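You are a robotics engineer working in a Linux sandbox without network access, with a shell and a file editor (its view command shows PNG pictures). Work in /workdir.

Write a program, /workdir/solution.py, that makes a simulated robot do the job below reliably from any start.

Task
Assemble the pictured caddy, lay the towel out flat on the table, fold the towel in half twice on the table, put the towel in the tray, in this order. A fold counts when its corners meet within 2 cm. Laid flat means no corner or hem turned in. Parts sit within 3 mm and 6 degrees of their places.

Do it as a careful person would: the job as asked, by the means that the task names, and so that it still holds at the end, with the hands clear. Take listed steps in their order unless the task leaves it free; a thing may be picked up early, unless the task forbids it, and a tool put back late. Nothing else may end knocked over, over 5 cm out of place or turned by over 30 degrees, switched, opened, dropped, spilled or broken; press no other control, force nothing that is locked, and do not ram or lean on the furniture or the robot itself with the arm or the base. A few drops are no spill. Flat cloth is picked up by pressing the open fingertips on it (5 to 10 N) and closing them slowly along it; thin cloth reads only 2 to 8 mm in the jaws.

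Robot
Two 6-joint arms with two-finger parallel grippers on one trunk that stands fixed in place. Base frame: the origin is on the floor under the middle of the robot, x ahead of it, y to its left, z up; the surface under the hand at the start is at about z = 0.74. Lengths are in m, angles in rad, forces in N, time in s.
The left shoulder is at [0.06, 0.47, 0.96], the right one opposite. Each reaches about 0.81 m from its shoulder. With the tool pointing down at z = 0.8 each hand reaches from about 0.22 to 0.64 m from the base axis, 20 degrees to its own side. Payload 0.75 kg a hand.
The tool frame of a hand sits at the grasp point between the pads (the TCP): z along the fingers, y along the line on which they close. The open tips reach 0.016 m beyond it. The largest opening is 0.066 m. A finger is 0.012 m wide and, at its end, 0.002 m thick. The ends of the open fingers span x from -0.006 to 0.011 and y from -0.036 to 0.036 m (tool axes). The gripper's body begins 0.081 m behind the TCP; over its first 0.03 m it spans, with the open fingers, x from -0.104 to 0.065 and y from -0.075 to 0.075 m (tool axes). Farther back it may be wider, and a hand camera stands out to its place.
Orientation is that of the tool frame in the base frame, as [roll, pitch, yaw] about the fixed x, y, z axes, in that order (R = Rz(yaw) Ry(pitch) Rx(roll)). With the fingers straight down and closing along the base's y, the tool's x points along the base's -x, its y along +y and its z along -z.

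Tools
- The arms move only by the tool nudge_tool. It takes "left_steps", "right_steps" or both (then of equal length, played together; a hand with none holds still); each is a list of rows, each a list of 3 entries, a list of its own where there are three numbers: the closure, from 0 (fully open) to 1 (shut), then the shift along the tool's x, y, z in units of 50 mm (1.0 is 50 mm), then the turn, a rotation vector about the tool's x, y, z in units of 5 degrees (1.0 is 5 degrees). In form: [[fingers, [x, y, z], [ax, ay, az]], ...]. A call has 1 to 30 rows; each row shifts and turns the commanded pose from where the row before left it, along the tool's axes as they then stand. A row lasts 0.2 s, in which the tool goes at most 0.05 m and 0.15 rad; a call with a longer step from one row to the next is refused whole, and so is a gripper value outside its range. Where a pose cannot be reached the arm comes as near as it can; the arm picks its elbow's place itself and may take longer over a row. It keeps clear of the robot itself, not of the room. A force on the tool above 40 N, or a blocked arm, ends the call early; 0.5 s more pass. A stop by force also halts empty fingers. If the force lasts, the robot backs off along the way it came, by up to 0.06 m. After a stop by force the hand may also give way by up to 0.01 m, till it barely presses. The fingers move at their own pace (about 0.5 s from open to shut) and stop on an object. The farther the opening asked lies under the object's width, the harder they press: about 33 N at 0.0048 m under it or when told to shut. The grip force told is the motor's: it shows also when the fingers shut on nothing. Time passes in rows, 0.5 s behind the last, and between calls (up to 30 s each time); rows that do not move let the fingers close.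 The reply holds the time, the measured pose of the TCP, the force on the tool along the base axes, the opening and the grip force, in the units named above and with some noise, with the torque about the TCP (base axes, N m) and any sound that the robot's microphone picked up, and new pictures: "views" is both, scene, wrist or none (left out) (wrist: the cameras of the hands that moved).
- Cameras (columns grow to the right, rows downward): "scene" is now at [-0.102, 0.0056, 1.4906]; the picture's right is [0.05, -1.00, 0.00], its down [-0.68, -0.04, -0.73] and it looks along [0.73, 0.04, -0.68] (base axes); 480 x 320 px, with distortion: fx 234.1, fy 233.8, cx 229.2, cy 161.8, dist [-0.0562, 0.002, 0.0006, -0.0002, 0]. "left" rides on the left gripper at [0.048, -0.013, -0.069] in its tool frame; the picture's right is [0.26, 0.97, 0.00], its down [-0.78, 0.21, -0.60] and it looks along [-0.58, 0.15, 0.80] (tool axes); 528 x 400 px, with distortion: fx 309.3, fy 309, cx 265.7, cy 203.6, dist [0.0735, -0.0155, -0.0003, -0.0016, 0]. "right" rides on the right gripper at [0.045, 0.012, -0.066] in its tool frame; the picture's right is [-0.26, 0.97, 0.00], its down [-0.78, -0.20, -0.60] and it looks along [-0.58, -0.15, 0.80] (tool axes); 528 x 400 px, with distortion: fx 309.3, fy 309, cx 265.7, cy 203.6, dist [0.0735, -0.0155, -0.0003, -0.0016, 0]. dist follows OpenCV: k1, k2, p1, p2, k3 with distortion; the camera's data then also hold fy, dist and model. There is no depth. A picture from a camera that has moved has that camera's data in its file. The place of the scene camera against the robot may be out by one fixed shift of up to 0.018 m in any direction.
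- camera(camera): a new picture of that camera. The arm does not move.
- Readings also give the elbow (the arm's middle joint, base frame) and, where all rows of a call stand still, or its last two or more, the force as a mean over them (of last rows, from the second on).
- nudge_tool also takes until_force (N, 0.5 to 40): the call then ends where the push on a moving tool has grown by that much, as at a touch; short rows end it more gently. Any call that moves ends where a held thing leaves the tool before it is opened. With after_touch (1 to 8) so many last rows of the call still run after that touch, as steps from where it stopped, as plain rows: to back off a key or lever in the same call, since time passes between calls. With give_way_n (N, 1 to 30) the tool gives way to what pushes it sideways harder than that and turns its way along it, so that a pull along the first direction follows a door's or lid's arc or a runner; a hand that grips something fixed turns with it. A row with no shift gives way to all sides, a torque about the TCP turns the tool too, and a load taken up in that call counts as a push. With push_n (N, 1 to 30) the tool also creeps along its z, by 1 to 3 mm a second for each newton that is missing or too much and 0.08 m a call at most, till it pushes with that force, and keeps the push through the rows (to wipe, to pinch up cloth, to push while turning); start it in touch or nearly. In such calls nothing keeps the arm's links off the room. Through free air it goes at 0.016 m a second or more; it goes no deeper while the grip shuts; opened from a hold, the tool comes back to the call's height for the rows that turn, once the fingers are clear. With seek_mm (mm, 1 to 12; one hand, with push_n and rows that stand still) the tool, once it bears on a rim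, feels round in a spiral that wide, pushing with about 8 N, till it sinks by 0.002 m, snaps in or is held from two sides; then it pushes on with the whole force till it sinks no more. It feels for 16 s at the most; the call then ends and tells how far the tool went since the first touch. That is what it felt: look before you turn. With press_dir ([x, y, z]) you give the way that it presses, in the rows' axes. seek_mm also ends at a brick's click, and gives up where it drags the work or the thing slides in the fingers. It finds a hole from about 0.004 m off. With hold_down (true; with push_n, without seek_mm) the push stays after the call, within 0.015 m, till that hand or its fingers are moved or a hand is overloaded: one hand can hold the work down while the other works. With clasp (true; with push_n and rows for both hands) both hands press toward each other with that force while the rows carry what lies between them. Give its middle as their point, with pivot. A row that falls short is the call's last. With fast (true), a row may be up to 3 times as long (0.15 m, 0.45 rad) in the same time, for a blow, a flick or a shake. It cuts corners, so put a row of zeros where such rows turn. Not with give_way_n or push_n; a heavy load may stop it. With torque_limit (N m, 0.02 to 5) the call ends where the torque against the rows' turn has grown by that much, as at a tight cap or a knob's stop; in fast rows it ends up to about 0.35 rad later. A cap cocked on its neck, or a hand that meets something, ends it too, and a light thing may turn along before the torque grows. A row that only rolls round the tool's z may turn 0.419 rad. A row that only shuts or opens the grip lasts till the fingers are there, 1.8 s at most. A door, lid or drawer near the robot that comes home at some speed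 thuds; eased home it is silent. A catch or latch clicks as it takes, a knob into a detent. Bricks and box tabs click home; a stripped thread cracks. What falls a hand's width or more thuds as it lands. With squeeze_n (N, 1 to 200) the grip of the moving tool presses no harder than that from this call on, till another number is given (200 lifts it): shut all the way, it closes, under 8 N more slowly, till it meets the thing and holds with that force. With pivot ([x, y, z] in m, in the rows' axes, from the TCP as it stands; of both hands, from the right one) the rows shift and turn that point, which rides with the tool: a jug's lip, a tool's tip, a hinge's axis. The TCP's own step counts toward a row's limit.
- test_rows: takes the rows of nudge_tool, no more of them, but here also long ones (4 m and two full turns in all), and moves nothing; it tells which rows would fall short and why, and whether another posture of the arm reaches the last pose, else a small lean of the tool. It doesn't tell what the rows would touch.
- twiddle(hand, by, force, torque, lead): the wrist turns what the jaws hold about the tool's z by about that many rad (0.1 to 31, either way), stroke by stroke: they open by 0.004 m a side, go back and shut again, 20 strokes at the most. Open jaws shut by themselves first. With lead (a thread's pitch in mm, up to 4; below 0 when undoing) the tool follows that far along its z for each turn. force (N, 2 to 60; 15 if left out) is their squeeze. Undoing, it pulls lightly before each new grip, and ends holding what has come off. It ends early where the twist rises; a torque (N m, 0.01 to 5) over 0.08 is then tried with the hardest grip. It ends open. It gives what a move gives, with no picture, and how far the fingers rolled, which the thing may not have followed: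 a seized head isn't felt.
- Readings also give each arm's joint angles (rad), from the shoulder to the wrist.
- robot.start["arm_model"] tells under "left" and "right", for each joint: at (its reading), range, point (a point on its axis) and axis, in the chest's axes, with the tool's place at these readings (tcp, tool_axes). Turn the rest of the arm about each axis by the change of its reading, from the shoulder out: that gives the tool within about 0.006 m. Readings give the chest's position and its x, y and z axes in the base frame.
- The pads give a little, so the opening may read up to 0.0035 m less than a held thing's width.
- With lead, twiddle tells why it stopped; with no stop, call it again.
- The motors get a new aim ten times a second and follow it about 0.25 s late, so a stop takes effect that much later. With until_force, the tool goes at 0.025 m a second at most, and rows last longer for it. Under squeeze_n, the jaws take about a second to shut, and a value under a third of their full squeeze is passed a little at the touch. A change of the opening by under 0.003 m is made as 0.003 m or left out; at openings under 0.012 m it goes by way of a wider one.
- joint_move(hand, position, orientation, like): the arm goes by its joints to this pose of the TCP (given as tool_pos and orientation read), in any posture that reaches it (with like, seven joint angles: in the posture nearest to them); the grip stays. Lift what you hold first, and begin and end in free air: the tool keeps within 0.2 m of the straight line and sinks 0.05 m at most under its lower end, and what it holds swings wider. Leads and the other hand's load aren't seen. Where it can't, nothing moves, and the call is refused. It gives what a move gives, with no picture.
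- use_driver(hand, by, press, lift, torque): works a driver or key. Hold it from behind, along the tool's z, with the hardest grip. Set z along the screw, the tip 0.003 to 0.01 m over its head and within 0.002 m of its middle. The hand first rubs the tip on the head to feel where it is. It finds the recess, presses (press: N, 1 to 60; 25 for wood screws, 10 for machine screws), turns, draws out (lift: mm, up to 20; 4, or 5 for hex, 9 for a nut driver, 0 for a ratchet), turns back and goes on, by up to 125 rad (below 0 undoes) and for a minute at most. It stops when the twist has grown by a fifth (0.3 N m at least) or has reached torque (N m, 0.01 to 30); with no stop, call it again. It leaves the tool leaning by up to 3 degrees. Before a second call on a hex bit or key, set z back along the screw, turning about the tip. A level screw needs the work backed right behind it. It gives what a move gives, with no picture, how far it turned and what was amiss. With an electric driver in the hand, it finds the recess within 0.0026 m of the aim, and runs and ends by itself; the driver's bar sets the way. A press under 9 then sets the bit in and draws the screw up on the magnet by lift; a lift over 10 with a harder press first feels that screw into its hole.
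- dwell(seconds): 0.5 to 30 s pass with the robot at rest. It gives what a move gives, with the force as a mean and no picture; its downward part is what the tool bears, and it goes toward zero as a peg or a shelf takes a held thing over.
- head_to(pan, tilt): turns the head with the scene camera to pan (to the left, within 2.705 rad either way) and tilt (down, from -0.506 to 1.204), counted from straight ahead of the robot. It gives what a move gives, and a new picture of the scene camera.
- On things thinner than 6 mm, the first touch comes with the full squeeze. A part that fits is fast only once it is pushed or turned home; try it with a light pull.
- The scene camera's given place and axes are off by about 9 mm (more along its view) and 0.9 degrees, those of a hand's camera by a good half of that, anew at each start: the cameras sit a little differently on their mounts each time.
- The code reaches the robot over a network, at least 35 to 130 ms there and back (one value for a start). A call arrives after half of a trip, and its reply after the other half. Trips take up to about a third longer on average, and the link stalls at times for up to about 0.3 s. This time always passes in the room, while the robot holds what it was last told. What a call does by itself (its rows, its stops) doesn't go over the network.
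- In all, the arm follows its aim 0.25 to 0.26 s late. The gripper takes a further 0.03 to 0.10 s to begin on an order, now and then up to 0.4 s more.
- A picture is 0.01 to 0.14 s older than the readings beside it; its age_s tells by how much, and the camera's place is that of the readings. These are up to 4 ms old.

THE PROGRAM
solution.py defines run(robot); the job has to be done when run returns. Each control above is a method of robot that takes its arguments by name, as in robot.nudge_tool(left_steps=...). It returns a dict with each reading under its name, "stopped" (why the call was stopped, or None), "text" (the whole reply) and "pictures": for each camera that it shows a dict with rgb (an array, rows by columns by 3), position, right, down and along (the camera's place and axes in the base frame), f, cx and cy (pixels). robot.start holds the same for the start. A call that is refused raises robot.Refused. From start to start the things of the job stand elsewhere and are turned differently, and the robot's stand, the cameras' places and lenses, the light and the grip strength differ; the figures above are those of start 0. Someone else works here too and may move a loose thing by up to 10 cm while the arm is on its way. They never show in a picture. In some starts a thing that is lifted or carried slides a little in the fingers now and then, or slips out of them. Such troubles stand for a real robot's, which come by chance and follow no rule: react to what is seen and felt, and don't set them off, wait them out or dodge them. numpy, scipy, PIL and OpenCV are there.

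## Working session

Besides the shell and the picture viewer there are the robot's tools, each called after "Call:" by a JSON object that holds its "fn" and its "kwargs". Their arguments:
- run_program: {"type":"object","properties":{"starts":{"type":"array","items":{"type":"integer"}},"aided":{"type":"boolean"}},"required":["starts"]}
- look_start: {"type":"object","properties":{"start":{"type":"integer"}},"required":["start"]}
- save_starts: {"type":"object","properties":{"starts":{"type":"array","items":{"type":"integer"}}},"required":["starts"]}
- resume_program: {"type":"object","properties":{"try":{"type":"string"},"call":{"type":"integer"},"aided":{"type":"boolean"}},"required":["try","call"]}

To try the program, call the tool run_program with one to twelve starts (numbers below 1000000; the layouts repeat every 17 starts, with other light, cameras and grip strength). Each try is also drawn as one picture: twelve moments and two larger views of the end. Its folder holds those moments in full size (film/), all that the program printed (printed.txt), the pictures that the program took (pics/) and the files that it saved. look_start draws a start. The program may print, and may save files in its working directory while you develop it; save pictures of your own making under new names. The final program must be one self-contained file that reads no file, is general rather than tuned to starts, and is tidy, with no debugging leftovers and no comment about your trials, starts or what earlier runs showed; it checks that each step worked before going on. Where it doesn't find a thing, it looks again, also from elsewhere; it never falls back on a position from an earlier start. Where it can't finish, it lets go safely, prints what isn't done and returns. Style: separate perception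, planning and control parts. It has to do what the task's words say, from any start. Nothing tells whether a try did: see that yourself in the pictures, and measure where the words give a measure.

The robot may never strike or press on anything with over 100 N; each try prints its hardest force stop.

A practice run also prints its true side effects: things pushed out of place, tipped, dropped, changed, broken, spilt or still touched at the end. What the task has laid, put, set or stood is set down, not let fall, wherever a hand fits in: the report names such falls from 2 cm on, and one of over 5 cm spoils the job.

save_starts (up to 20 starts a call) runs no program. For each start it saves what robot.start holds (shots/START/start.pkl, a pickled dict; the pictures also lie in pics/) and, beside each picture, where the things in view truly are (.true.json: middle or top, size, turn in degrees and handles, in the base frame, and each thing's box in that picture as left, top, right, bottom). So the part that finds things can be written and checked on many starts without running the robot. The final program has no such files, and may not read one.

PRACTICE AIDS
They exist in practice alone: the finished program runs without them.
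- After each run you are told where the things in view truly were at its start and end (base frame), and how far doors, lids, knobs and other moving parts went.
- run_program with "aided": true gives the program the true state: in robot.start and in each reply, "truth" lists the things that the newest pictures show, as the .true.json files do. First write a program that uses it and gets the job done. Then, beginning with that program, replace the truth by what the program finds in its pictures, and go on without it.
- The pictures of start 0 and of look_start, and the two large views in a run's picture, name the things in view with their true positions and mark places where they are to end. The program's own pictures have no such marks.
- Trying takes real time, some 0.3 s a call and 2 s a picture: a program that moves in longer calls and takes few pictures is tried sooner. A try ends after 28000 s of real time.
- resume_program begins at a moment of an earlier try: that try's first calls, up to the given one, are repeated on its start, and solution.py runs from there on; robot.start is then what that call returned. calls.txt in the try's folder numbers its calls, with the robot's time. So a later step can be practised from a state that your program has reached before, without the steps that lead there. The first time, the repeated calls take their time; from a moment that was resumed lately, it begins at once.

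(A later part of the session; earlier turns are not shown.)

```bash
cd /workdir; cat src/20_fit.py
```

```text
# ======================================================================================
# Perception: pictures, and fitting shapes of known size to their edges
# ======================================================================================

FINE = 4  # searches that reach no more pixels than this go by any edge, wider ones by colour
WOOD, WHITE = (0.0, 0.0), (-0.2, -0.27)  # colours, counted from that of the table top
TEAL, OLIVE, YELLOW = (-0.95, -0.18), (-0.27, 0.2), (-0.12, 0.11)


def tones(rgb):
    """Per pixel: two log colour ratios, which hardly change with the light, and log brightness."""
    logs = np.log(rgb + 8)
    return np.dstack([logs[..., 0] - logs[..., 1], logs[..., 1] - logs[..., 2], logs.mean(2)])


def sample(image, pixels):
    pixels = np.asarray(pixels, np.float32)
    return cv2.remap(image, pixels[..., 0], pixels[..., 1], cv2.INTER_LINEAR,
                     borderMode=cv2.BORDER_REPLICATE)


def lookup(mask, pixels, outside=False):
    """The values of a mask at the pixels nearest to the given ones."""
    column, row = np.moveaxis(np.clip(np.round(pixels), -1, 9999).astype(int), -1, 0)
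    inside = (column >= 0) & (row >= 0) & (column < mask.shape[1]) & (row < mask.shape[0])
    return np.where(inside, mask[row * inside, column * inside], outside)


def disc(radius):
    return cv2.getStructuringElement(cv2.MORPH_ELLIPSE, (2 * radius + 1, 2 * radius + 1))


def grown(mask, radius):
    return cv2.dilate(mask.astype(np.uint8), disc(radius)) > 0


def shrunk(mask, radius):
    return cv2.erode(mask.astype(np.uint8), disc(radius)) > 0


def fill_hull(image, pixels, value=1):
    hull = cv2.convexHull(np.round(np.clip(pixels, -4000, 4000)).astype(np.int32))
    cv2.fillConvexPoly(image, hull, value)


class Camera:
    """A camera's lens, its colour cast and the error of its mount."""

    def __init__(self, picture, model=None, joints=None, width=None):
        self.model = model
        self.seat = stated_pose(picture)  # on the tool, or in the room for the scene camera
        self.mount = Unknown(0.02, 0.02, 0.02, 0.012, 0.012, 0.018)
        if model:
            self.seat, self.mount = inverse(model.tool(joints)) @ self.seat, model.mount
        self.focal = np.array([picture["f"], picture["fy"]])
        self.centre = np.array([picture["cx"], picture["cy"]])
        self.distortion = np.array(picture["dist"], float)
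        self.wood = np.zeros(3, np.float32)
        self.wood = wood_tone(View(self, picture, joints, width))

    def pose(self):
        return self.seat @ small_pose(self.mount.value)

    def project(self, local):
        x, y = np.moveaxis(local[..., :2] / np.maximum(local[..., 2:], 1e-3), -1, 0)
        k1, k2, p1, p2, _ = self.distortion
        r2 = np.minimum(x * x + y * y, 2.5)
        gain = 1 + k1 * r2 + k2 * r2 * r2
        bent = [x * gain + 2 * p1 * x * y + p2 * (r2 + 2 * x * x),
                y * gain + 2 * p2 * x * y + p1 * (r2 + 2 * y * y)]
        return np.stack(bent, -1) * self.focal + self.centre

    def rays(self, pixels):
        plain = (np.asarray(pixels, float).reshape(-1, 1, 2) - self.centre) / self.focal
        flat = cv2.undistortPoints(plain, np.eye(3), self.distortion).reshape(-1, 2)
        return unit(np.c_[flat, np.ones(len(flat))])


def stated_pose(picture):
    """The camera's pose as the robot reports it."""
    u, _, v = np.linalg.svd(np.column_stack([picture[k] for k in ("right", "down", "along")]))
    return pose(u @ v, picture["position"])


def finger_lines(camera_side, side):
    """The back, end and inner edge of one finger as its hand's camera sees them: three lines
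    in the tool frame, with y counted from the pad."""
    if side == camera_side:
        corner, end, back = [9.8, 1.2, 13.4], [[9.8, -0.1, 13.4], [-0.3, -0.1, 13.9]], [0.193, 0.456, -1]
    else:
        corner, end, back = [8.9, 1.2, 15.3], [[8.9, 0.3, 15.3], [-1.4, 0.3, 15.1]], [0.221, 0.367, -1]
    corner, end, back, inner = np.array(corner), np.array(end), np.array(back), np.array([-0.345, 0.093, -1])
    return [np.array(line) * [1, side, 1] / 1000 for line in
            ([corner + 30 * back, corner + 2 * back], end, [end[1] + 2 * inner, end[1] + 35 * inner])]


class View:
    """One picture. Its pose follows the calibration of the camera that took it."""

    def __init__(self, camera, picture, joints=None, width=None):
        self.camera, self.joints, self.width = camera, joints, width
        self.rgb = picture["rgb"]
        self.smooth = cv2.GaussianBlur(self.rgb.astype(np.float32), (0, 0), 0.8)
        self.tones = tones(self.smooth) - camera.wood
        if camera.wood.any():
            self.tones[(self.smooth[..., 0] > 248) & (self.smooth[..., 2] > 200), :2] = WHITE  # overexposed
        self.clear = self.unhidden()

    def tool(self):
        return np.eye(4) if self.joints is None else self.camera.model.tool(self.joints)

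    def pose(self):
        return self.tool() @ self.camera.pose()

    def eye(self):
        return self.pose()[:3, 3]

    def project(self, points):
        """Pixels of points in the base frame; those behind the camera land far outside."""
        local = apply(inverse(self.pose()), points)
        return np.where(local[..., 2:] > 0.005, self.camera.project(local), -1e4)

    def rays(self, pixels):
        return self.camera.rays(pixels) @ self.pose()[:3, :3].T

    def on_level(self, pixels, z):
        rays, eye = self.rays(pixels), self.eye()
        return eye + rays * ((z - eye[2]) / np.minimum(rays[:, 2:], -1e-6))

    def unhidden(self):
        """Mask of the pixels that show neither the black arms nor this hand's fingers."""
        value = cv2.GaussianBlur(self.rgb.max(2), (0, 0), 1.0)
        dark = (value < 0.27 * np.percentile(value, 90)) & (self.tones[..., 0] > -0.5)
        hidden = grown(shrunk(dark, 2 if self.joints is None else 5), 2 if self.joints is None else 5)
        hidden = hidden.astype(np.uint8)
        if self.joints is not None:
            for side in (1, -1):
                back, end, inner = finger_lines(np.sign(self.camera.seat[1, 3]), side)
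                points = np.vstack([back, end, inner, 2 * back[0] - back[1], 2 * inner[1] - inner[0]])
                fill_hull(hidden, self.project(apply(self.tool(), points + [0, side * self.width / 2, 0])))
        hidden[[0, 1, -1]] = hidden[:, [0, -1]] = 1
        return ~grown(hidden, 2 if self.joints is None else 4)

    def likeness(self, colour, tolerance):
        """From 1 where a pixel has this colour to 0 where it is far from it."""
        offset = (self.tones[..., :2] - np.float32(colour)) / tolerance
        return np.exp(-0.5 * (offset**2).sum(2))


def wood_tone(view):
    """The colour of the table top in this picture: the commonest warm colour on it."""
    grid = np.stack(np.meshgrid(np.arange(0.33, 0.75, 0.005), np.arange(-0.9, 0.36, 0.005), [TABLE]), -1)
    pixels = view.project(grid.reshape(-1, 3))
    colours = sample(view.tones, pixels[lookup(view.clear, pixels)][None])[0, :, :2]
    centre = np.median(colours[colours[:, 0] > np.percentile(colours[:, 0], 70)], 0)
    for _ in range(4):
        centre = colours[np.linalg.norm(colours - centre, axis=1) < 0.1].mean(0)
    return np.float32([*centre, 0])


class Shape:
    """A thing's form: convex solids that make its outline, and rims that show inside it. The
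    solids of a shape without rims are stacked along z, and their outlines show on each other."""

    def __init__(self, colour, solids, rims=()):
        self.colour, self.solids, self.rims = colour, solids, rims
        self.points = np.vstack(solids or [np.zeros(3)])
        self.middle = (self.points.min(0) + self.points.max(0)) / 2

    def foreign(self, colours):
        """How unlike this thing some colours are; a thing without a colour is black."""
        if self.colour is None:
            return np.maximum(colours[..., 2], 4.0)
        return np.linalg.norm(colours[..., :2] - self.colour, axis=-1)


class Body:
    """A shape at a pose, in the room or (held) in the frame of the tool that looks at it. The
    pose is uncertain by a turn round its middle and a shift, along the axes of that frame. Its
    `cargo` tells the poses on it of other shapes, which move with it."""

    RESTING = (1e-5, 1e-5, 0.3, 0.03, 0.03, 1e-6)
    FREE = (0.1, 0.1, 0.1, 0.005, 0.005, 0.004)

    def __init__(self, shape, origin, spread=RESTING, held=False, cargo=()):
        self.shape, self.origin, self.held, self.cargo = shape, origin, held, dict(cargo)
        self.error = Unknown(*spread)
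        self.support, self.shown, self.clarity = 0.0, 0, 0.0

    def pose(self, view=None):
        middle = apply(self.origin, self.shape.middle)
        frame = shifted(small_pose(self.error.value) @ shifted(self.origin, -middle), middle)
        return view.tool() @ frame if self.held and view else frame

    def loose(self, spread=FREE):
        return Body(self.shape, self.pose(), spread, self.held, self.cargo)

    def group(self):
        return [self] + [Rider(self, shape) for shape in self.cargo]

    def fixed(self):
        return self.loose((1e-6,) * 6)

    def may_show(self, view):
        """Mask of the pixels at which this body can be seen."""
        return view.clear

    @property
    def place(self):
        return self.pose()[:3, 3]

    @property
    def middle(self):
        return apply(self.pose(), self.shape.middle)

    @property
    def yaw(self):
        return bearing(self.pose()[:3, 0])


class Rider(Body):
    """A piece of another body's cargo."""

    def __init__(self, carrier, shape):
        super().__init__(shape, carrier.cargo[shape])
        self.carrier, self.error = carrier, carrier.error

    def pose(self, view=None):
        return self.carrier.pose(view) @ self.origin


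class Finger(Body):
    """One finger of a hand, as seen by that hand's camera."""

    def __init__(self, view, side):
        lines = [line[::-side] for line in finger_lines(np.sign(view.camera.seat[1, 3]), side)]
        super().__init__(Shape(None, [], lines), np.eye(4), (0.003,) * 3 + (0.0002,) * 3, held=True)
        self.camera, self.side = view.camera, side

    def pose(self, view=None):
        return super().pose(view) @ pose(position=(0, self.side * view.width / 2, 0))

    def may_show(self, view):
        return np.full(view.clear.shape, view.camera is self.camera)


def spaced(line, pixels, spacing):
    """Evenly spaced points along a line in space whose vertices show at these pixels."""
    run = np.r_[0, np.cumsum(np.minimum(np.linalg.norm(np.diff(pixels, axis=0), axis=1), 900))]
    stations = np.arange(spacing / 2, run[-1] - 0.5, spacing)
    return tuple(np.stack([np.interp(stations + ahead, run, c) for c in line.T], -1) for ahead in (0, 0.5))


class Edges:
    """The edges of one body that a view should show, and where they are found in it."""

    def __init__(self, view, body, others, spacing):
        self.view, self.body = view, body
        frame = body.pose(view)
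        to_camera = inverse(view.pose()) @ frame
        cover = np.zeros(view.clear.shape, np.uint8)
        for other in others:
            if other is not body and self.covers(other):
                for solid in other.shape.solids:
                    pixels = view.project(apply(other.pose(view), solid))
                    if (pixels > -1e4).all():
                        fill_hull(cover, pixels)
        free = body.may_show(view) & ~grown(cover, 3)
        own, eye = np.zeros_like(cover), inverse(to_camera)[2, 3]
        lines = [(line, not body.shape.solids, free) for line in body.shape.rims if not body.shape.solids or eye > line[0, 2]]
        for solid in sorted(body.shape.solids, key=lambda solid: abs(eye - np.clip(eye, solid[:, 2].min(), solid[:, 2].max()))):
            local = apply(to_camera, solid)
            if (local[:, 2] > 0.005).all():
                order = cv2.convexHull(np.float32(local[:, :2] / local[:, 2:]), returnPoints=False)[:, 0]
                lines.append((solid[np.r_[order, order[0]]], True, free & ~grown(own, 1) if own.any() else free))
                fill_hull(own, view.camera.project(local))
        found = [(np.zeros((0, 3)), np.zeros((0, 2)), np.zeros((0, 2)), np.zeros(0, bool))]
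        for line, outline, visible in lines:
            points, ahead = spaced(line, view.project(apply(frame, line)), spacing)
            pixels = view.project(apply(frame, points))
            along = unit(view.project(apply(frame, ahead)) - pixels)
            normals = np.c_[along[:, 1], -along[:, 0]]
            at_outline = ~lookup(own, pixels + 2 * normals).astype(bool) | (not outline) & (lookup(own, pixels - 2 * normals) == 0)
            keep = lookup(visible, pixels) & ((at_outline == outline) | (not body.shape.rims))
            found.append((points[keep], pixels[keep], normals[keep], at_outline[keep] & outline))
        self.points, self.pixels, self.normals, self.outline = map(np.concatenate, zip(*found))
        self.free = free

    def covers(self, other):
        """Whether the other body is the one in front where the two overlap in the picture."""
        if not (other.shape.solids and self.body.shape.solids):
            return not self.body.held
        view, eye = self.view, self.view.eye()
        ranges = []
        for body in (other, self.body):
            points = apply(body.pose(view), body.shape.points)
            ranges.append((points[:, 2].min(), points[:, 2].max(), length(points.mean(0) - eye)))
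        (low, high, far), (own_low, own_high, own_far) = ranges
        if low > own_low + 0.003 or own_low > low + 0.003:
            return low > own_low or (high > own_high + 0.003 and far < own_far)
        return high > own_high + 0.01 or far < own_far

    def profiles(self, image, steps):
        """What an image shows on lines across the edges."""
        across = self.pixels[:, None] + steps[:, None] * self.normals[:, None]
        along = self.normals[:, None, ::-1] * [1, -1]
        return sum(sample(image, across + k * along) for k in (-1.5, 0, 1.5)) / 3

    def contrast(self, steps):
        """How sharply the picture changes between each of these steps and the next but one."""
        profile = self.profiles(self.view.smooth, steps)
        slope = (profile[:, 2:] - profile[:, :-2]) / (profile.mean((1, 2), keepdims=True) + 13)
        grey = slope.mean(2, keepdims=True)
        return np.linalg.norm(0.4 * grey + 1.2 * (slope - grey), axis=2)

    def search(self, reach):
        """Moves each point to the best edge within `reach` pixels across it."""
        self.weights = np.zeros(len(self.points))
        if not len(self.points):
            return self
        steps = np.arange(-reach - 1.5, reach + 1.6, 0.5)
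        across = self.pixels[:, None] + steps[:, None] * self.normals[:, None]
        if reach > FINE:
            foreign = self.body.shape.foreign(self.profiles(self.view.tones, steps))
            change = (foreign[:, 2:] - foreign[:, :-2]) * self.outline[:, None]
        else:
            change = self.contrast(steps)
        before, middle, after = change[:, :-2], change[:, 1:-1], change[:, 2:]
        steps, across = steps[2:-2], across[:, 2:-2]
        peaks = (middle > before) & (middle >= after) & (middle > 0.015) & lookup(self.free, across)
        merit = peaks * np.sqrt(np.clip(middle, 0, 0.15)) * np.exp(-0.8 * (steps / reach)**2)
        best = np.arange(len(merit)), merit.argmax(1)
        bend = np.minimum(before[best] - 2 * middle[best] + after[best], -1e-6)
        offset = steps[best[1]] + np.clip(0.25 * (before[best] - after[best]) / bend, -0.25, 0.25)
        self.pixels = self.pixels + offset[:, None] * self.normals
        self.weights = peaks[best] * np.clip(middle[best] / 0.06, 0, 1)
        return self

    def relative(self):
        return inverse(self.view.pose()) @ self.body.pose(self.view)

    def residuals(self):
        seen = self.view.camera.project(apply(self.relative(), self.points))
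        return ((seen - self.pixels) * self.normals).sum(1)

    def slopes(self, unknowns):
        """Derivatives of the residuals by the numbers in these unknowns."""
        camera, relative, step = self.view.camera, self.relative(), 1e-5
        local = apply(relative, self.points)
        seen = camera.project(local)
        pull = np.stack([((camera.project(local + step * axis) - seen) * self.normals).sum(1)
                         for axis in np.eye(3)], 1) / step
        back = inverse(relative)
        involved = [self.body.error, camera.mount] + (camera.model.unknowns if camera.model else [])
        twists = []
        for unknown in unknowns:
            for i in range(len(unknown.value)):
                motion = np.eye(4)
                if unknown in involved:
                    unknown.value[i] += step
                    motion = self.relative() @ back
                    unknown.value[i] -= step
                twists.append([motion[2, 1], motion[0, 2], motion[1, 0], *motion[:3, 3]])
        return np.c_[np.cross(local, pull), pull] @ np.array(twists).T / step


def fit(views, bodies, reaches, others=(), calibrate=()):
    """Moves the bodies, and the unknowns in `calibrate`, till their edges lie on those in the
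    views. Each body then tells how many points of its edges are `shown` in the views, and as
    `support` the share of them that was found there."""
    unknowns = list(dict.fromkeys(body.error for body in bodies)) + list(calibrate)
    spread = np.concatenate([unknown.spread for unknown in unknowns])
    everything = list(bodies) + list(others)
    for reach in reaches:
        spacing = 5 if reach <= 6 else 9
        matches = [Edges(view, body, everything, spacing).search(reach) for view in views for body in bodies]
        useful = [edges for edges in matches if edges.weights.any()]
        if not useful:
            break
        slopes = np.vstack([edges.slopes(unknowns) for edges in useful]) * spread
        weights = np.concatenate([edges.weights for edges in useful])
        residuals = np.concatenate([edges.residuals() for edges in useful])
        values = np.concatenate([unknown.value for unknown in unknowns]) / spread
        noise, change = max(reach / 4, 0.6), np.zeros(len(values))
        for scale in (2 * noise, 1.5 * noise, noise, noise):
            trust = weights / (1 + ((residuals + slopes @ change) / scale)**2) / (2 * noise)**2
            change = -np.linalg.solve(slopes.T @ (slopes * trust[:, None]) + np.eye(len(values)),
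                                      slopes.T @ (trust * residuals) + values)
        for unknown, part in zip(unknowns, np.split(change * spread, np.cumsum([len(u.value) for u in unknowns]))):
            unknown.value += part
    for body in bodies:
        own = [edges for edges in matches if edges.body is body and len(edges.points)]
        hits = [(np.abs(edges.residuals()) < 1.3) & (edges.weights > 0) for edges in own]
        hits = np.concatenate(hits + [np.zeros(5, bool)])
        body.support, body.shown = float(hits.mean()), len(hits) - 5
    return matches


def scan(views, bodies, unknown, reach, others=()):
    """Tries many values for the six numbers of an unknown, and takes those at which the bodies'
    edges meet the most contrast, within `reach` pixels. Returns how much that stands out."""
    matches = [Edges(view, body, [*bodies, *others], 6) for view in views for body in bodies]
    matches = [edges for edges in matches if len(edges.points)]
    if not matches:
        return 0.0
    contrast = np.vstack([edges.contrast(np.arange(-reach - 0.5, reach + 0.6, 0.5)) for edges in matches])
    evidence = np.sqrt(np.clip(contrast / 0.08, 0, 1))
    evidence -= gaussian_filter1d(evidence, 10, axis=1)
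    slopes = np.float32(np.vstack([edges.slopes([unknown]) for edges in matches]) * unknown.spread)
    random, best, points = np.random.default_rng(0), np.zeros((1, 6)), np.arange(len(slopes))
    for scale, blur, count in ((1.0, 4, 1200), (0.4, 3, 600), (0.2, 2, 400), (0.08, 1, 300)):
        trials = np.vstack([best, best[np.arange(count) % len(best)] + scale * random.normal(size=(count, 6))])
        columns = np.clip(2 * (np.float32(trials) @ slopes.T + reach) + 0.5, 0, 4 * reach).astype(int)
        scores = gaussian_filter1d(evidence, blur, axis=1)[points, columns].sum(1) / (len(points) + 20)
        scores -= 0.001 * (trials**2).sum(1)
        best = trials[np.argsort(-scores)[:6]]
    unknown.value += best[0] * unknown.spread
    return float(scores.max())
```

```bash
cd /workdir; cat src/22_things.py src/23_parts.py; cat dev/cw.py dev/wrap.py dev/exp/c2.py
```

```text
# ======================================================================================
# Perception: the rigid things
# ======================================================================================

def outline(half_x, half_y, z, radius=0.0, x=0.0):
    """A level, closed line: a rectangle with rounded corners, or a circle."""
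    points = []
    for quarter, (sx, sy) in enumerate(((1, 1), (-1, 1), (-1, -1), (1, -1))):
        for angle in (quarter + np.linspace(0, 1, 9 if radius else 1)) * np.pi / 2:
            points.append([x + sx * (half_x - radius), sy * (half_y - radius), z] + radius * heading(angle))
    return np.array(points + points[:1])


def circle(radius, z, x=0.0):
    return outline(radius, radius, z, radius, x)


def prism(half_x, half_y, low, high, radius=0.0, x=0.0):
    return np.vstack([outline(half_x, half_y, z, radius, x) for z in (low, high)])


def rounded_box(half_x, half_y, height, bevel, radius=None):
    """A box whose level edges are rounded by `bevel`, and its upright ones by `radius`."""
    rings = []
    for angle in np.linspace(0, np.pi / 2, 4):
        inset, rise = bevel * (1 - np.cos(angle)), bevel * (1 - np.sin(angle))
        rings.append(prism(half_x - inset, half_y - inset, rise, height - rise, (radius or bevel) - inset + 1e-5))
    return np.vstack(rings)


TRAY_SIZE, TRAY_FLOOR = np.array([0.31, 0.24, 0.029]), 0.004
TRAY = Shape(WHITE, [rounded_box(0.155, 0.12, TRAY_SIZE[2], 0.002, 0.02)])
BOARD_HEIGHT = 0.008
BOARD = Shape(YELLOW, [rounded_box(0.095, 0.09, 0.009, 0.0034, 0.008)])
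CADDY_FLOOR, CADDY_TOP, WELL_X, RING_X = 0.0145, 0.0215, -0.0347, 0.0477
CADDY = Shape(WHITE,
              [rounded_box(0.0817, 0.038, CADDY_FLOOR, 0.0034), prism(0.0464, 0.035, CADDY_FLOOR, CADDY_TOP, x=WELL_X),
               prism(0.031, 0.031, CADDY_FLOOR, CADDY_TOP, 0.031, RING_X)],
              [outline(0.0414, 0.03, CADDY_TOP, x=WELL_X), outline(0.0464, 0.035, CADDY_TOP, x=WELL_X),
               circle(0.0275, CADDY_TOP, RING_X), circle(0.031, CADDY_TOP, RING_X)])
CUP = Shape(TEAL, [prism(0.026, 0.026, 0, 0.05, 0.026)], [circle(0.026, 0.05), circle(0.023, 0.05)])
SOAP = Shape(OLIVE, [rounded_box(0.0337, 0.022, 0.024, 0.004)])
GRID = Shape(WHITE, [prism(0.039, 0.028, 0.0188, 0.0198)],
             [np.array([[x, -0.024, 0.0198], [x, 0.024, 0.0198]]) for x in np.arange(-0.033, 0.034, 0.006)]
             + [np.array([[-0.039, y, 0.0198], [0.039, y, 0.0198]]) for y in (-0.024, 0.024)])
BRUSH = Shape(WOOD, [np.vstack([circle(radius / 1000, z / 1000) for radius, z in part]) for part in (
    ((18.2, 0), (15, 21.5)), ((18.6, 21.5), (18.6, 29.5)), ((18.6, 29.5), (9, 37)), ((9, 37), (9, 57)),
    ((9, 57), (11.9, 61), (13.6, 66), (13.5, 71), (13, 76), (11.4, 80.5), (7.9, 84)), ((7.9, 84), (7.9, 84.1)))])
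LEAFLET = Shape(WHITE, [np.array([[x, y, z] for x, z in ((0, 0), (0.135, 0.265), (0.139, 0.263), (0.004, 0)) for y in (-0.21, 0.21)])])
TABLE_EDGE = Shape(WOOD, [], [np.linspace([0.0, 0.0, 0.0], [0.0, -1.0, 0.0], 40)])


class Chart:
    """A map of a part of the table, seen from straight above."""

    def __init__(self, low, high, cell):
        self.low, self.cell = np.array(low[:2], float), cell
        xs, ys = (np.arange(a, b, cell) for a, b in zip(low[:2], high[:2]))
        self.xy = np.stack(np.meshgrid(xs, ys, indexing="ij"), -1)
        self.shape = self.xy.shape[:2]

    def cells(self, points):
        """Column and row of points."""
        return ((np.asarray(points)[..., :2] - self.low) / self.cell)[..., ::-1]

    def places(self, cells):
        return np.asarray(cells, float)[..., ::-1] * self.cell + self.low

    def pixels(self, view, z):
        return view.project(np.dstack([self.xy, np.full(self.shape, z)]))

    def merge(self, views, images, z, least=False):
        """The mean (or the least) of what the views' images show at height z, and how many
        views show it."""
        pixels = [self.pixels(view, z) for view in views]
        seen = np.array([lookup(view.clear, own) for view, own in zip(views, pixels)])
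        values = np.array([sample(image.astype(np.float32), own) for image, own in zip(images, pixels)])
        count = np.float32(seen.sum(0))
        if least:
            return values.min(0, where=seen, initial=1e6) * (count > 0), count
        return (values * seen).sum(0) / np.maximum(count, 1), count

    def match(self, evidence, line, yaws, margin):
        """Where a footprint fits best, with evidence inside it and none in a margin round it.
        Returns the score (1 at best), the place and the yaw."""
        half = int((np.linalg.norm(line[:, :2], axis=1).max() + margin) / self.cell) + 2
        best = (-np.inf, None, None)
        for yaw in yaws:
            inside = np.zeros((2 * half + 1,) * 2, np.uint8)
            fill_hull(inside, (line @ rot_z(yaw).T)[:, 1::-1] / self.cell + half)
            rim = grown(inside, round(margin / self.cell)) & (inside == 0)
            template = np.float32(inside / inside.sum() - rim / rim.sum()) / 2
            scores = cv2.filter2D(np.float32(evidence), -1, template, borderType=cv2.BORDER_CONSTANT)
            _, score, _, cell = cv2.minMaxLoc(scores)
            if score > best[0]:
                best = (score, self.places(cell), yaw)
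        return best


def whiteness(view):
    """0 on the wood, 1 on white and grey things."""
    return np.clip(view.tones[..., :2] @ np.float32(WHITE) / np.dot(WHITE, WHITE), 0, 1)


def spot(views, chart, images, line, z, yaws, margin):
    """A first guess at a thing's place, from images that are 1 on it and 0 elsewhere."""
    share, count = chart.merge(views, images, z)
    return chart.match((2 * share - 1) * (count > 0), line, yaws, margin)


def spot_tray(views):
    chart = Chart((0.2, -0.7), (0.85, 0.35), 0.005)
    images = [view.likeness(WHITE, 0.11) > 0.5 for view in views]
    score, xy, yaw = spot(views, chart, images, outline(0.155, 0.12, 0), TABLE + 0.02,
                          np.radians(np.arange(-90, 90, 4)), 0.02)
    return Body(TRAY, pose(rot_z(yaw), point(xy, TABLE))) if score > 0.4 else None


def spot_table_edges(views):
    """The near and the left edge of the table, as bodies whose x axis points off the table."""
    chart = Chart((0.1, -0.8), (0.75, 0.85), 0.004)
    share, count = chart.merge(views, [view.likeness(WOOD, 0.11) > 0.5 for view in views], TABLE)
    wood, seen = share > 0.5, count > 0
    near = np.argmin(np.cumsum(wood.sum(1) / np.maximum(seen.sum(1), 20) - 0.2))
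    left = np.argmax(np.cumsum(wood[near:].sum(0) / np.maximum(seen[near:].sum(0), 20) - 0.2))
    x, y = chart.xy[near, left]
    return (Body(TABLE_EDGE, pose(rot_z(np.pi), (x, y - 1.04, TABLE)), (1e-5, 1e-5, 0.03, 0.03, 1e-5, 1e-6)),
            Body(TABLE_EDGE, pose(rot_z(np.pi / 2), (x + 0.04, y, TABLE)), (1e-5, 1e-5, 0.03, 1e-5, 0.03, 1e-6)))


def spot_leaflet(view):
    """The leaflet that leans behind the tray, by the wood beside and in front of it."""
    def border(gap):
        bottom = [[-gap, y, 0] if gap > 0 else [-0.45 * gap, y, -0.89 * gap] for y in np.linspace(-0.2, 0.2, 12)]
        return bottom + [[0.45 * rise, side * (0.21 + gap), 0.89 * rise] for rise in np.linspace(0.01, 0.1, 6) for side in (1, -1)]

    white, best = np.float32(whiteness(view)), (0.3, None)
    places = np.stack(np.meshgrid(np.arange(0.6, 0.95, 0.008), np.arange(-0.6, 0.1, 0.008), [TABLE]), -1).reshape(-1, 1, 3)
    for yaw in np.arange(-0.4, 0.41, 0.04):
        inside, outside = (sample(white, view.project(places + np.array(border(gap)) @ rot_z(yaw).T)) for gap in (-0.008, 0.012))
        scores = (inside - outside).mean(1)
        if scores.max() > best[0]:
            best = scores.max(), Body(LEAFLET, pose(rot_z(yaw), places[scores.argmax(), 0]))
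    return best[1]
# ======================================================================================
# Perception: the parts of the caddy
# ======================================================================================

def inside_footprint(body, places, margin):
    """Whether places on the table lie under a body, or within a margin of it."""
    corners = np.float32(apply(body.pose(), body.shape.points)[:, :2])
    hull = cv2.convexHull(corners)[:, 0]
    sides = unit(np.roll(hull, -1, 0) - hull)
    normals = np.c_[sides[:, 1], -sides[:, 0]]
    return (places[..., :2] @ normals.T - (hull * normals).sum(1)).max(-1) < margin


def filled(points):
    """The points of a shape, and those under them on its base."""
    return np.vstack([points, points * [1, 1, 0]])


def lying(shape, place, rotation, level, anchor=None):
    """The pose in which a shape has its middle, or another point, over a place and its lowest point on a level."""
    anchor = shape.middle if anchor is None else anchor
    points = filled(shape.points) - anchor
    return pose(rotation, point(place, level - (points @ rotation.T)[:, 2].min()) - rotation @ anchor)


def clarity(views, body, others):
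    """How well the edges of a body and its cargo stand out in the views."""
    return scan(views, body.group(), Unknown(*np.zeros(6)), 10, others)


def refine(views, guess, others, reach=20, spread=Body.FREE):
    """The body round a guess whose edges fit those in the views. Since edges are easily taken for
    their neighbours, a fit far from the guess has to be clearly better than a near one."""
    fits = []
    for width in np.multiply.outer((0.3, 1.0), spread):
        body = guess.loose(width)
        scan(views, body.group(), body.error, reach, others)
        fits.append(body := body.loose(width))
        fit(views, body.group(), [3, 2, 2], others)
        body.clarity = clarity(views, body, others)
    near, far = fits
    return far if far.clarity > 1.12 * near.clarity else near


def above_table(body):
    """The body, raised by as much as it reaches into the table."""
    depth = TABLE - apply(body.pose(), filled(body.shape.points))[:, 2].min()
    body.origin = shifted(body.origin, max(0.0, depth) * UP)
    return body


def bristliness(view):
    """High where a picture shows small patches that are much darker than the wood round them,
    and higher where fine light and dark streaks alternate."""
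    light, wood = view.tones[..., 2], np.float32((view.likeness(WOOD, 0.06) > 0.5) & view.clear)
    level = cv2.blur(light * wood, (81, 81)) / np.maximum(cv2.blur(wood, (81, 81)), 0.01)
    dark = np.minimum(cv2.morphologyEx(light, cv2.MORPH_CLOSE, disc(9)), level) - light
    streaks = np.minimum(*(cv2.blur(cv2.morphologyEx(light, hat, disc(3)), (7, 7)) for hat in (cv2.MORPH_TOPHAT, cv2.MORPH_BLACKHAT)))
    return (np.clip(dark / 0.25 - 0.6, 0, 1) + 2 * np.clip(streaks / 0.04 - 0.7, 0, 1)) * (view.tones[..., 1] > -0.1)


def coloured(colour, tolerance):
    return lambda view: view.likeness(colour, tolerance) > 0.35


# How a thing stands out: an image that is 1 on a patch of it, the outline of that patch, its
# height over the table and its middle on the thing; and the tilts at which the thing may rest,
# each with the number of directions in which to try it.
Mark = collections.namedtuple("Mark", "image line height middle tilts")
BLOCK_TILTS = ((0, 1), (0.2, 4), (0.4, 4))
MARKS = {BOARD: Mark(coloured(YELLOW, 0.07), outline(0.095, 0.09, 0), BOARD_HEIGHT, None, ()),
         CADDY: Mark(lambda view: np.maximum(whiteness(view), view.likeness(OLIVE, 0.07)), outline(0.082, 0.038, 0), 0.018, None, ()),
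         CUP: Mark(coloured(TEAL, 0.42), circle(0.026, 0), 0.045, CUP.middle, ((0, 1), (0.27, 8), (np.pi / 2, 12), (np.pi, 1))),
         SOAP: Mark(coloured(OLIVE, 0.085), outline(0.034, 0.022, 0), 0.027, SOAP.middle, BLOCK_TILTS),
         GRID: Mark(whiteness, outline(0.04, 0.028, 0), 0.027, GRID.middle, BLOCK_TILTS),
         BRUSH: Mark(bristliness, circle(0.017, 0), 0.019, 0.007 * UP, ((0, 1), (1.1, 16), (1.4, 16), (1.68, 24)))}


class PartFinder:
    """Finds the caddy and its parts in views of the table, within an extent round a middle. What
    is known or has been found is left out of the search."""

    def __init__(self, views, known, bare, middle, extent):
        self.views, self.others = views, list(known)
        self.chart = Chart(middle[:2] - extent, middle[:2] + extent, 0.003)
        self.bare = bare(self.chart.xy)

    def spot(self, shape):
        """The place and yaw of a thing's mark. The cup and the soap show also on the caddy."""
        mark, free = MARKS[shape], self.bare.copy()
        for body in self.others:
            if body.shape is LEAFLET:
                behind, aside = np.moveaxis((self.chart.xy - body.place[:2]) @ body.pose()[:2, :2], -1, 0)
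                free &= (behind < (-0.035 if shape.colour == WHITE else -0.005)) | (np.abs(aside) > 0.23 + 0.6 * behind)
            elif body.shape is not BOARD and shape not in (CUP, SOAP):
                free &= ~inside_footprint(body, self.chart.xy, 0.005)
        share, count = self.chart.merge(self.views, [mark.image(view) for view in self.views], TABLE + mark.height)
        yaws = [0.0] if shape in (CUP, BRUSH) else np.radians(np.arange(0, 180, 4))
        return self.chart.match(share * free * count / (count + 0.5), mark.line, yaws, 0.013)[1:]

    def best(self, guesses, spread, sure=()):
        """The body that fits best, from the most promising guesses and those that are sure to be tried.
        Most things stand level."""
        scores = [scan(self.views, guess.group(), guess.error, 24, self.others) for guess in guesses]
        guesses = [guesses[i] for i in {0, *np.argsort(scores)[-4:]}]
        bodies = [refine(self.views, guess, self.others, 10, spread) for guess in [*guesses, *sure]]
        body = max(bodies, key=lambda body: body.clarity * (1.2 if abs(body.pose()[2, 2]) > 0.997 else 1.0))
        self.others += body.group()
        return body

    def board(self):
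        xy, yaw = self.spot(BOARD)
        return Body(BOARD, pose(rot_z(yaw), point(xy, TABLE)))

    def caddy(self, before=None):
        """If the caddy was seen before, it still has that cargo, and its ring points the same way."""
        xy, yaw = self.spot(CADDY)
        spread = (1e-5, 1e-5, 0.04, 0.004, 0.004, 1e-6)
        yaws, cargo = ([before.yaw + wrap(yaw - before.yaw, np.pi)], before.cargo) if before else ([yaw, yaw + np.pi], {})
        guesses = [Body(CADDY, pose(rot_z(yaw), point(xy, TABLE)), spread, cargo=cargo) for yaw in yaws]
        return self.best(guesses, spread, [before] if before else [])

    def part(self, shape, hints=()):
        """A part, which lies by its mark, at one of the hinted poses or under it."""
        mark, guesses = MARKS[shape], []
        spread = (0.06, 0.06, 0.1, 0.006, 0.006, 0.004)
        for xy, yaw in [self.spot(shape)] + [(apply(hint, mark.middle)[:2], bearing(hint[:3, 0])) for hint in hints]:
            on_caddy = any(body.shape is CADDY and inside_footprint(body, xy, 0.01) for body in self.others)
            for level in TABLE + np.array([0.004, 0.014, 0.024][:3 if on_caddy else 1]):
                for tilt, count in mark.tilts:
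                    for way in yaw + 2 * np.pi * np.arange(count) / count:
                        rotation = turn(tilt * heading(way)) @ rot_z(yaw)
                        guesses.append(Body(shape, lying(shape, xy, rotation, level, mark.middle), spread))
        return above_table(self.best(guesses, Body.FREE, [Body(shape, hint) for hint in hints]))
TN={'soap grid':'soap grid','cup':'brush cup','soap':'olive soap','brush':'pot brush'}
def cmpb(name,frame,shape,b):
    t=W.rig.robot.truth.get(name)
    if not t: return '%s c%.2f'%(name.split()[-1][:4],b.clarity)
    mid=shape.middle*[1,1,0]+[0,0,.01] if shape is GRID else shape.middle
    y=np.degrees(wrap(bearing(frame[:3,0])-np.radians(t['yaw']),np.pi))
    return '%s c%.2f %s t%.0f/%d'%(name.split()[-1][:4],b.clarity,mm(apply(frame,mid)-apply(W.toMine,t['centre'])),np.degrees(np.arccos(min(1,frame[2,2]))),t['tilt'])+(' y%.1f'%y if shape in (CADDY,GRID,SOAP) else '')
def seat_truth(part):
    T=W.rig.robot.truth; c,t=T.get('sink caddy'),T.get(TN[part.name])
    if not c or not t: return ''
    d=rot_z(-np.radians(c['yaw']))@(np.array(t['centre'])-c['centre'])-part.seat[:3,3]*[1,1,0]
    return 'TRUE %s foot %d tilt %d'%(np.round(d[:2]*1000,1).tolist(),round(t['foot_top_z'][0]*1000-740),t['tilt'])+('' if part.is_round else ' yaw %d'%round(wrap(t['yaw']-c['yaw'],180)))
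after(Assembly,'survey',lambda r,s,*a:note('survey #',W.rig.robot.n,cmpb('sink caddy',s.caddy.pose(),CADDY,s.caddy),*[cmpb(TN[p.name],b.pose(),p.shape,b) for p,b in s.bodies.items()]))
after(Assembly,'track',lambda b,s,p,v,sp:note(' track #',W.rig.robot.n,cmpb(TN[p.name],b.pose(),p.shape,b)))
after(Assembly,'pick_up',lambda r,s,p,h,f:(setattr(s,'H',h),note(' picked #',W.rig.robot.n,'w',s.arm.width,'pitch %.1f'%np.arctan2(h.frame[0,2],-h.frame[2,2]))))
def _load(r,s,p,v):
    d=s.load.pose()@inverse(s.H.frame); g=s.H.height*UP
    note(' load #',W.rig.robot.n,cmpb(TN[p.name],s.arm.tool@s.load.pose(),p.shape,s.load),'inhand',mm(apply(s.load.pose(),g)-apply(s.H.frame,g)),np.degrees(turn_vector(d[:3,:3])).round().astype(int).tolist())
after(Assembly,'check_load',_load)
def _sits(r,p,f):
    note('SITS #',W.rig.robot.n,'t',round(W.rig.reading['t']),p.name,np.round((apply(f,p.shape.middle)-apply(p.seat,p.shape.middle))*1000,1).tolist(),'a%.1f'%np.degrees(r[1]),seat_truth(p))
after(Part,'misplacement',_sits)
after(Assembly,'examine',lambda r,s,p:note(' examine #',W.rig.robot.n,cmpb(TN[p.name],s.bodies[p].pose(),p.shape,s.bodies[p])))
def _ref(b,views,g,*a):
    if b.shape is CADDY and len(views)<2: note('  cad',len(views),cmpb('sink caddy',b.pose(),CADDY,b),b.shown)
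after(globals(),'refine',_ref)
after(Assembly,'insert',lambda r,s,p,g:note(' in #',W.rig.robot.n,np.round(1000*(s.arm.tool@s.load.pose()-s.caddy.pose()@p.seat)[:3,3],1).tolist(),'F',s.arm.read('ft_force').tolist()))
import pickle, time, traceback, os
np.set_printoptions(precision=4,suppress=True,linewidth=200)
def note(*a):
    with open('notes.txt','a') as f: print(*a,file=f)
LIMIT=[1e9]
class Log:
    def __init__(s,robot):
        s.r=robot; s.Refused=robot.Refused; s.start=robot.start; s.n=0; s.truth={}; s.f=open('log.pkl','wb'); s.put('start',{},robot.start)
    def put(s,n,k,r):
        pickle.dump((n,k,r),s.f); s.f.flush()
        for t in r.get('truth',[]): s.truth[t['name']]=t
    def __getattr__(s,n):
        def f(**k):
            t=time.time(); r=getattr(s.r,n)(**k); r['wall']=time.time()-t; s.n+=1; s.put(n,k,r)
            if r.get('t',0)>LIMIT[0]: raise RuntimeError('time limit')
            if r.get('stopped'): note('  stop #',s.n,r['stopped'][:70])
            return r
        return f
def guarded(fn):
    def run(robot):
        cv2.setNumThreads(1); t=time.time()
        try: fn(Log(robot))
        except Exception as e: note(traceback.format_exc()); print('EXC',repr(e)[:100])
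        note('wall',round(time.time()-t),'cpu',round(time.process_time()))
    return run
def unknowns_of(rig): return rig.left.model.unknowns+rig.right.model.unknowns+[rig.camera.mount]
def save_state(w,key):
    rig=w.rig; pickle.dump(([u.value for u in unknowns_of(rig)],[b.pose() for b in (w.tray,w.near_edge,w.left_edge)],w.toMine,rig.camera.seat,rig.camera.wood),open(key,'wb'))
def load_state(w,key):
    rig=w.rig; vals,poses,w.toMine,rig.camera.seat,rig.camera.wood=pickle.load(open(key,'rb'))
    for u,v in zip(unknowns_of(rig),vals): u.value[:]=v
    w.tray,w.near_edge,w.left_edge=[Body(s,p) for s,p in zip((TRAY,TABLE_EDGE,TABLE_EDGE),poses)]
def setup(robot,fresh=False):
    global W
    num=os.getcwd().split('start')[-1]; key='/workdir/dev/cache/h%s.pkl'%num; k0='/workdir/dev/cache/start_%s.pkl'%num; now=robot.start
    if now['t']>0: robot.start=pickle.load(open(k0,'rb'))
    else: pickle.dump(now,open(k0,'wb'))
    rig=Rig(robot); W=w=Workplace(rig); rig.reading.update(now); w.number=int(num)
    for a in (rig.left,rig.right): a.opening=0. if a.read('gripper_force')>3 or a.width<.001 else min(a.width+.0003,OPENING)
    if os.path.exists(key) and not fresh:
        if now['t']==0: rig.aim_head(); w.rest(rig.left,rig.right)
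        load_state(w,key); w.leaflet=Body(LEAFLET,pickle.load(open(key+'l','rb'))) if os.path.exists(key+'l') else spot_leaflet(rig.look())
    else:
        w.calibrate(); note('cal',[round(b.support,2) for b in (w.tray,w.near_edge,w.left_edge)])
        R=rot_z(w.near_edge.yaw-np.pi); w.toMine=np.eye(4); t=robot.truth.get('tray') or robot.truth.get('towel tray')
        if t: w.toMine=pose(R,w.tray.place-R@point(t.get('centre') or t['top'],TABLE))
        save_state(w,key); pickle.dump(w.leaflet.pose(),open(key+'l','wb'))
    return rig,w
def corners(w,tag='',look=True):
    if 'towel' not in w.rig.robot.truth: return note(tag,'#',w.rig.robot.n)
    if look: w.rig.look()
    t=w.rig.robot.truth['towel']; c=apply(w.toMine,t['own_corners'])
    note(tag,'#',w.rig.robot.n,'t',round(w.rig.reading['t']),((c-[0,0,TABLE])*1000).round().astype(int).tolist(),'open',t.get('lies_open'),'top',t['top_z'])
    return c
def after(owner,name,fn):
    old=owner[name] if isinstance(owner,dict) else getattr(owner,name)
    def new(*a,**k):
        r=old(*a,**k); fn(r,*a,**k); return r
    if isinstance(owner,dict): owner[name]=new
    else: setattr(owner,name,new)
mm=lambda x:np.round(np.array(x)*1000).astype(int).tolist()
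@guarded
def run(robot):
    LIMIT[0]=800; rig,w=setup(robot)
    Assembly(w).assemble()
    rig.look()
    note('END',*[p.name+' '+seat_truth(p) for p in PARTS])
```

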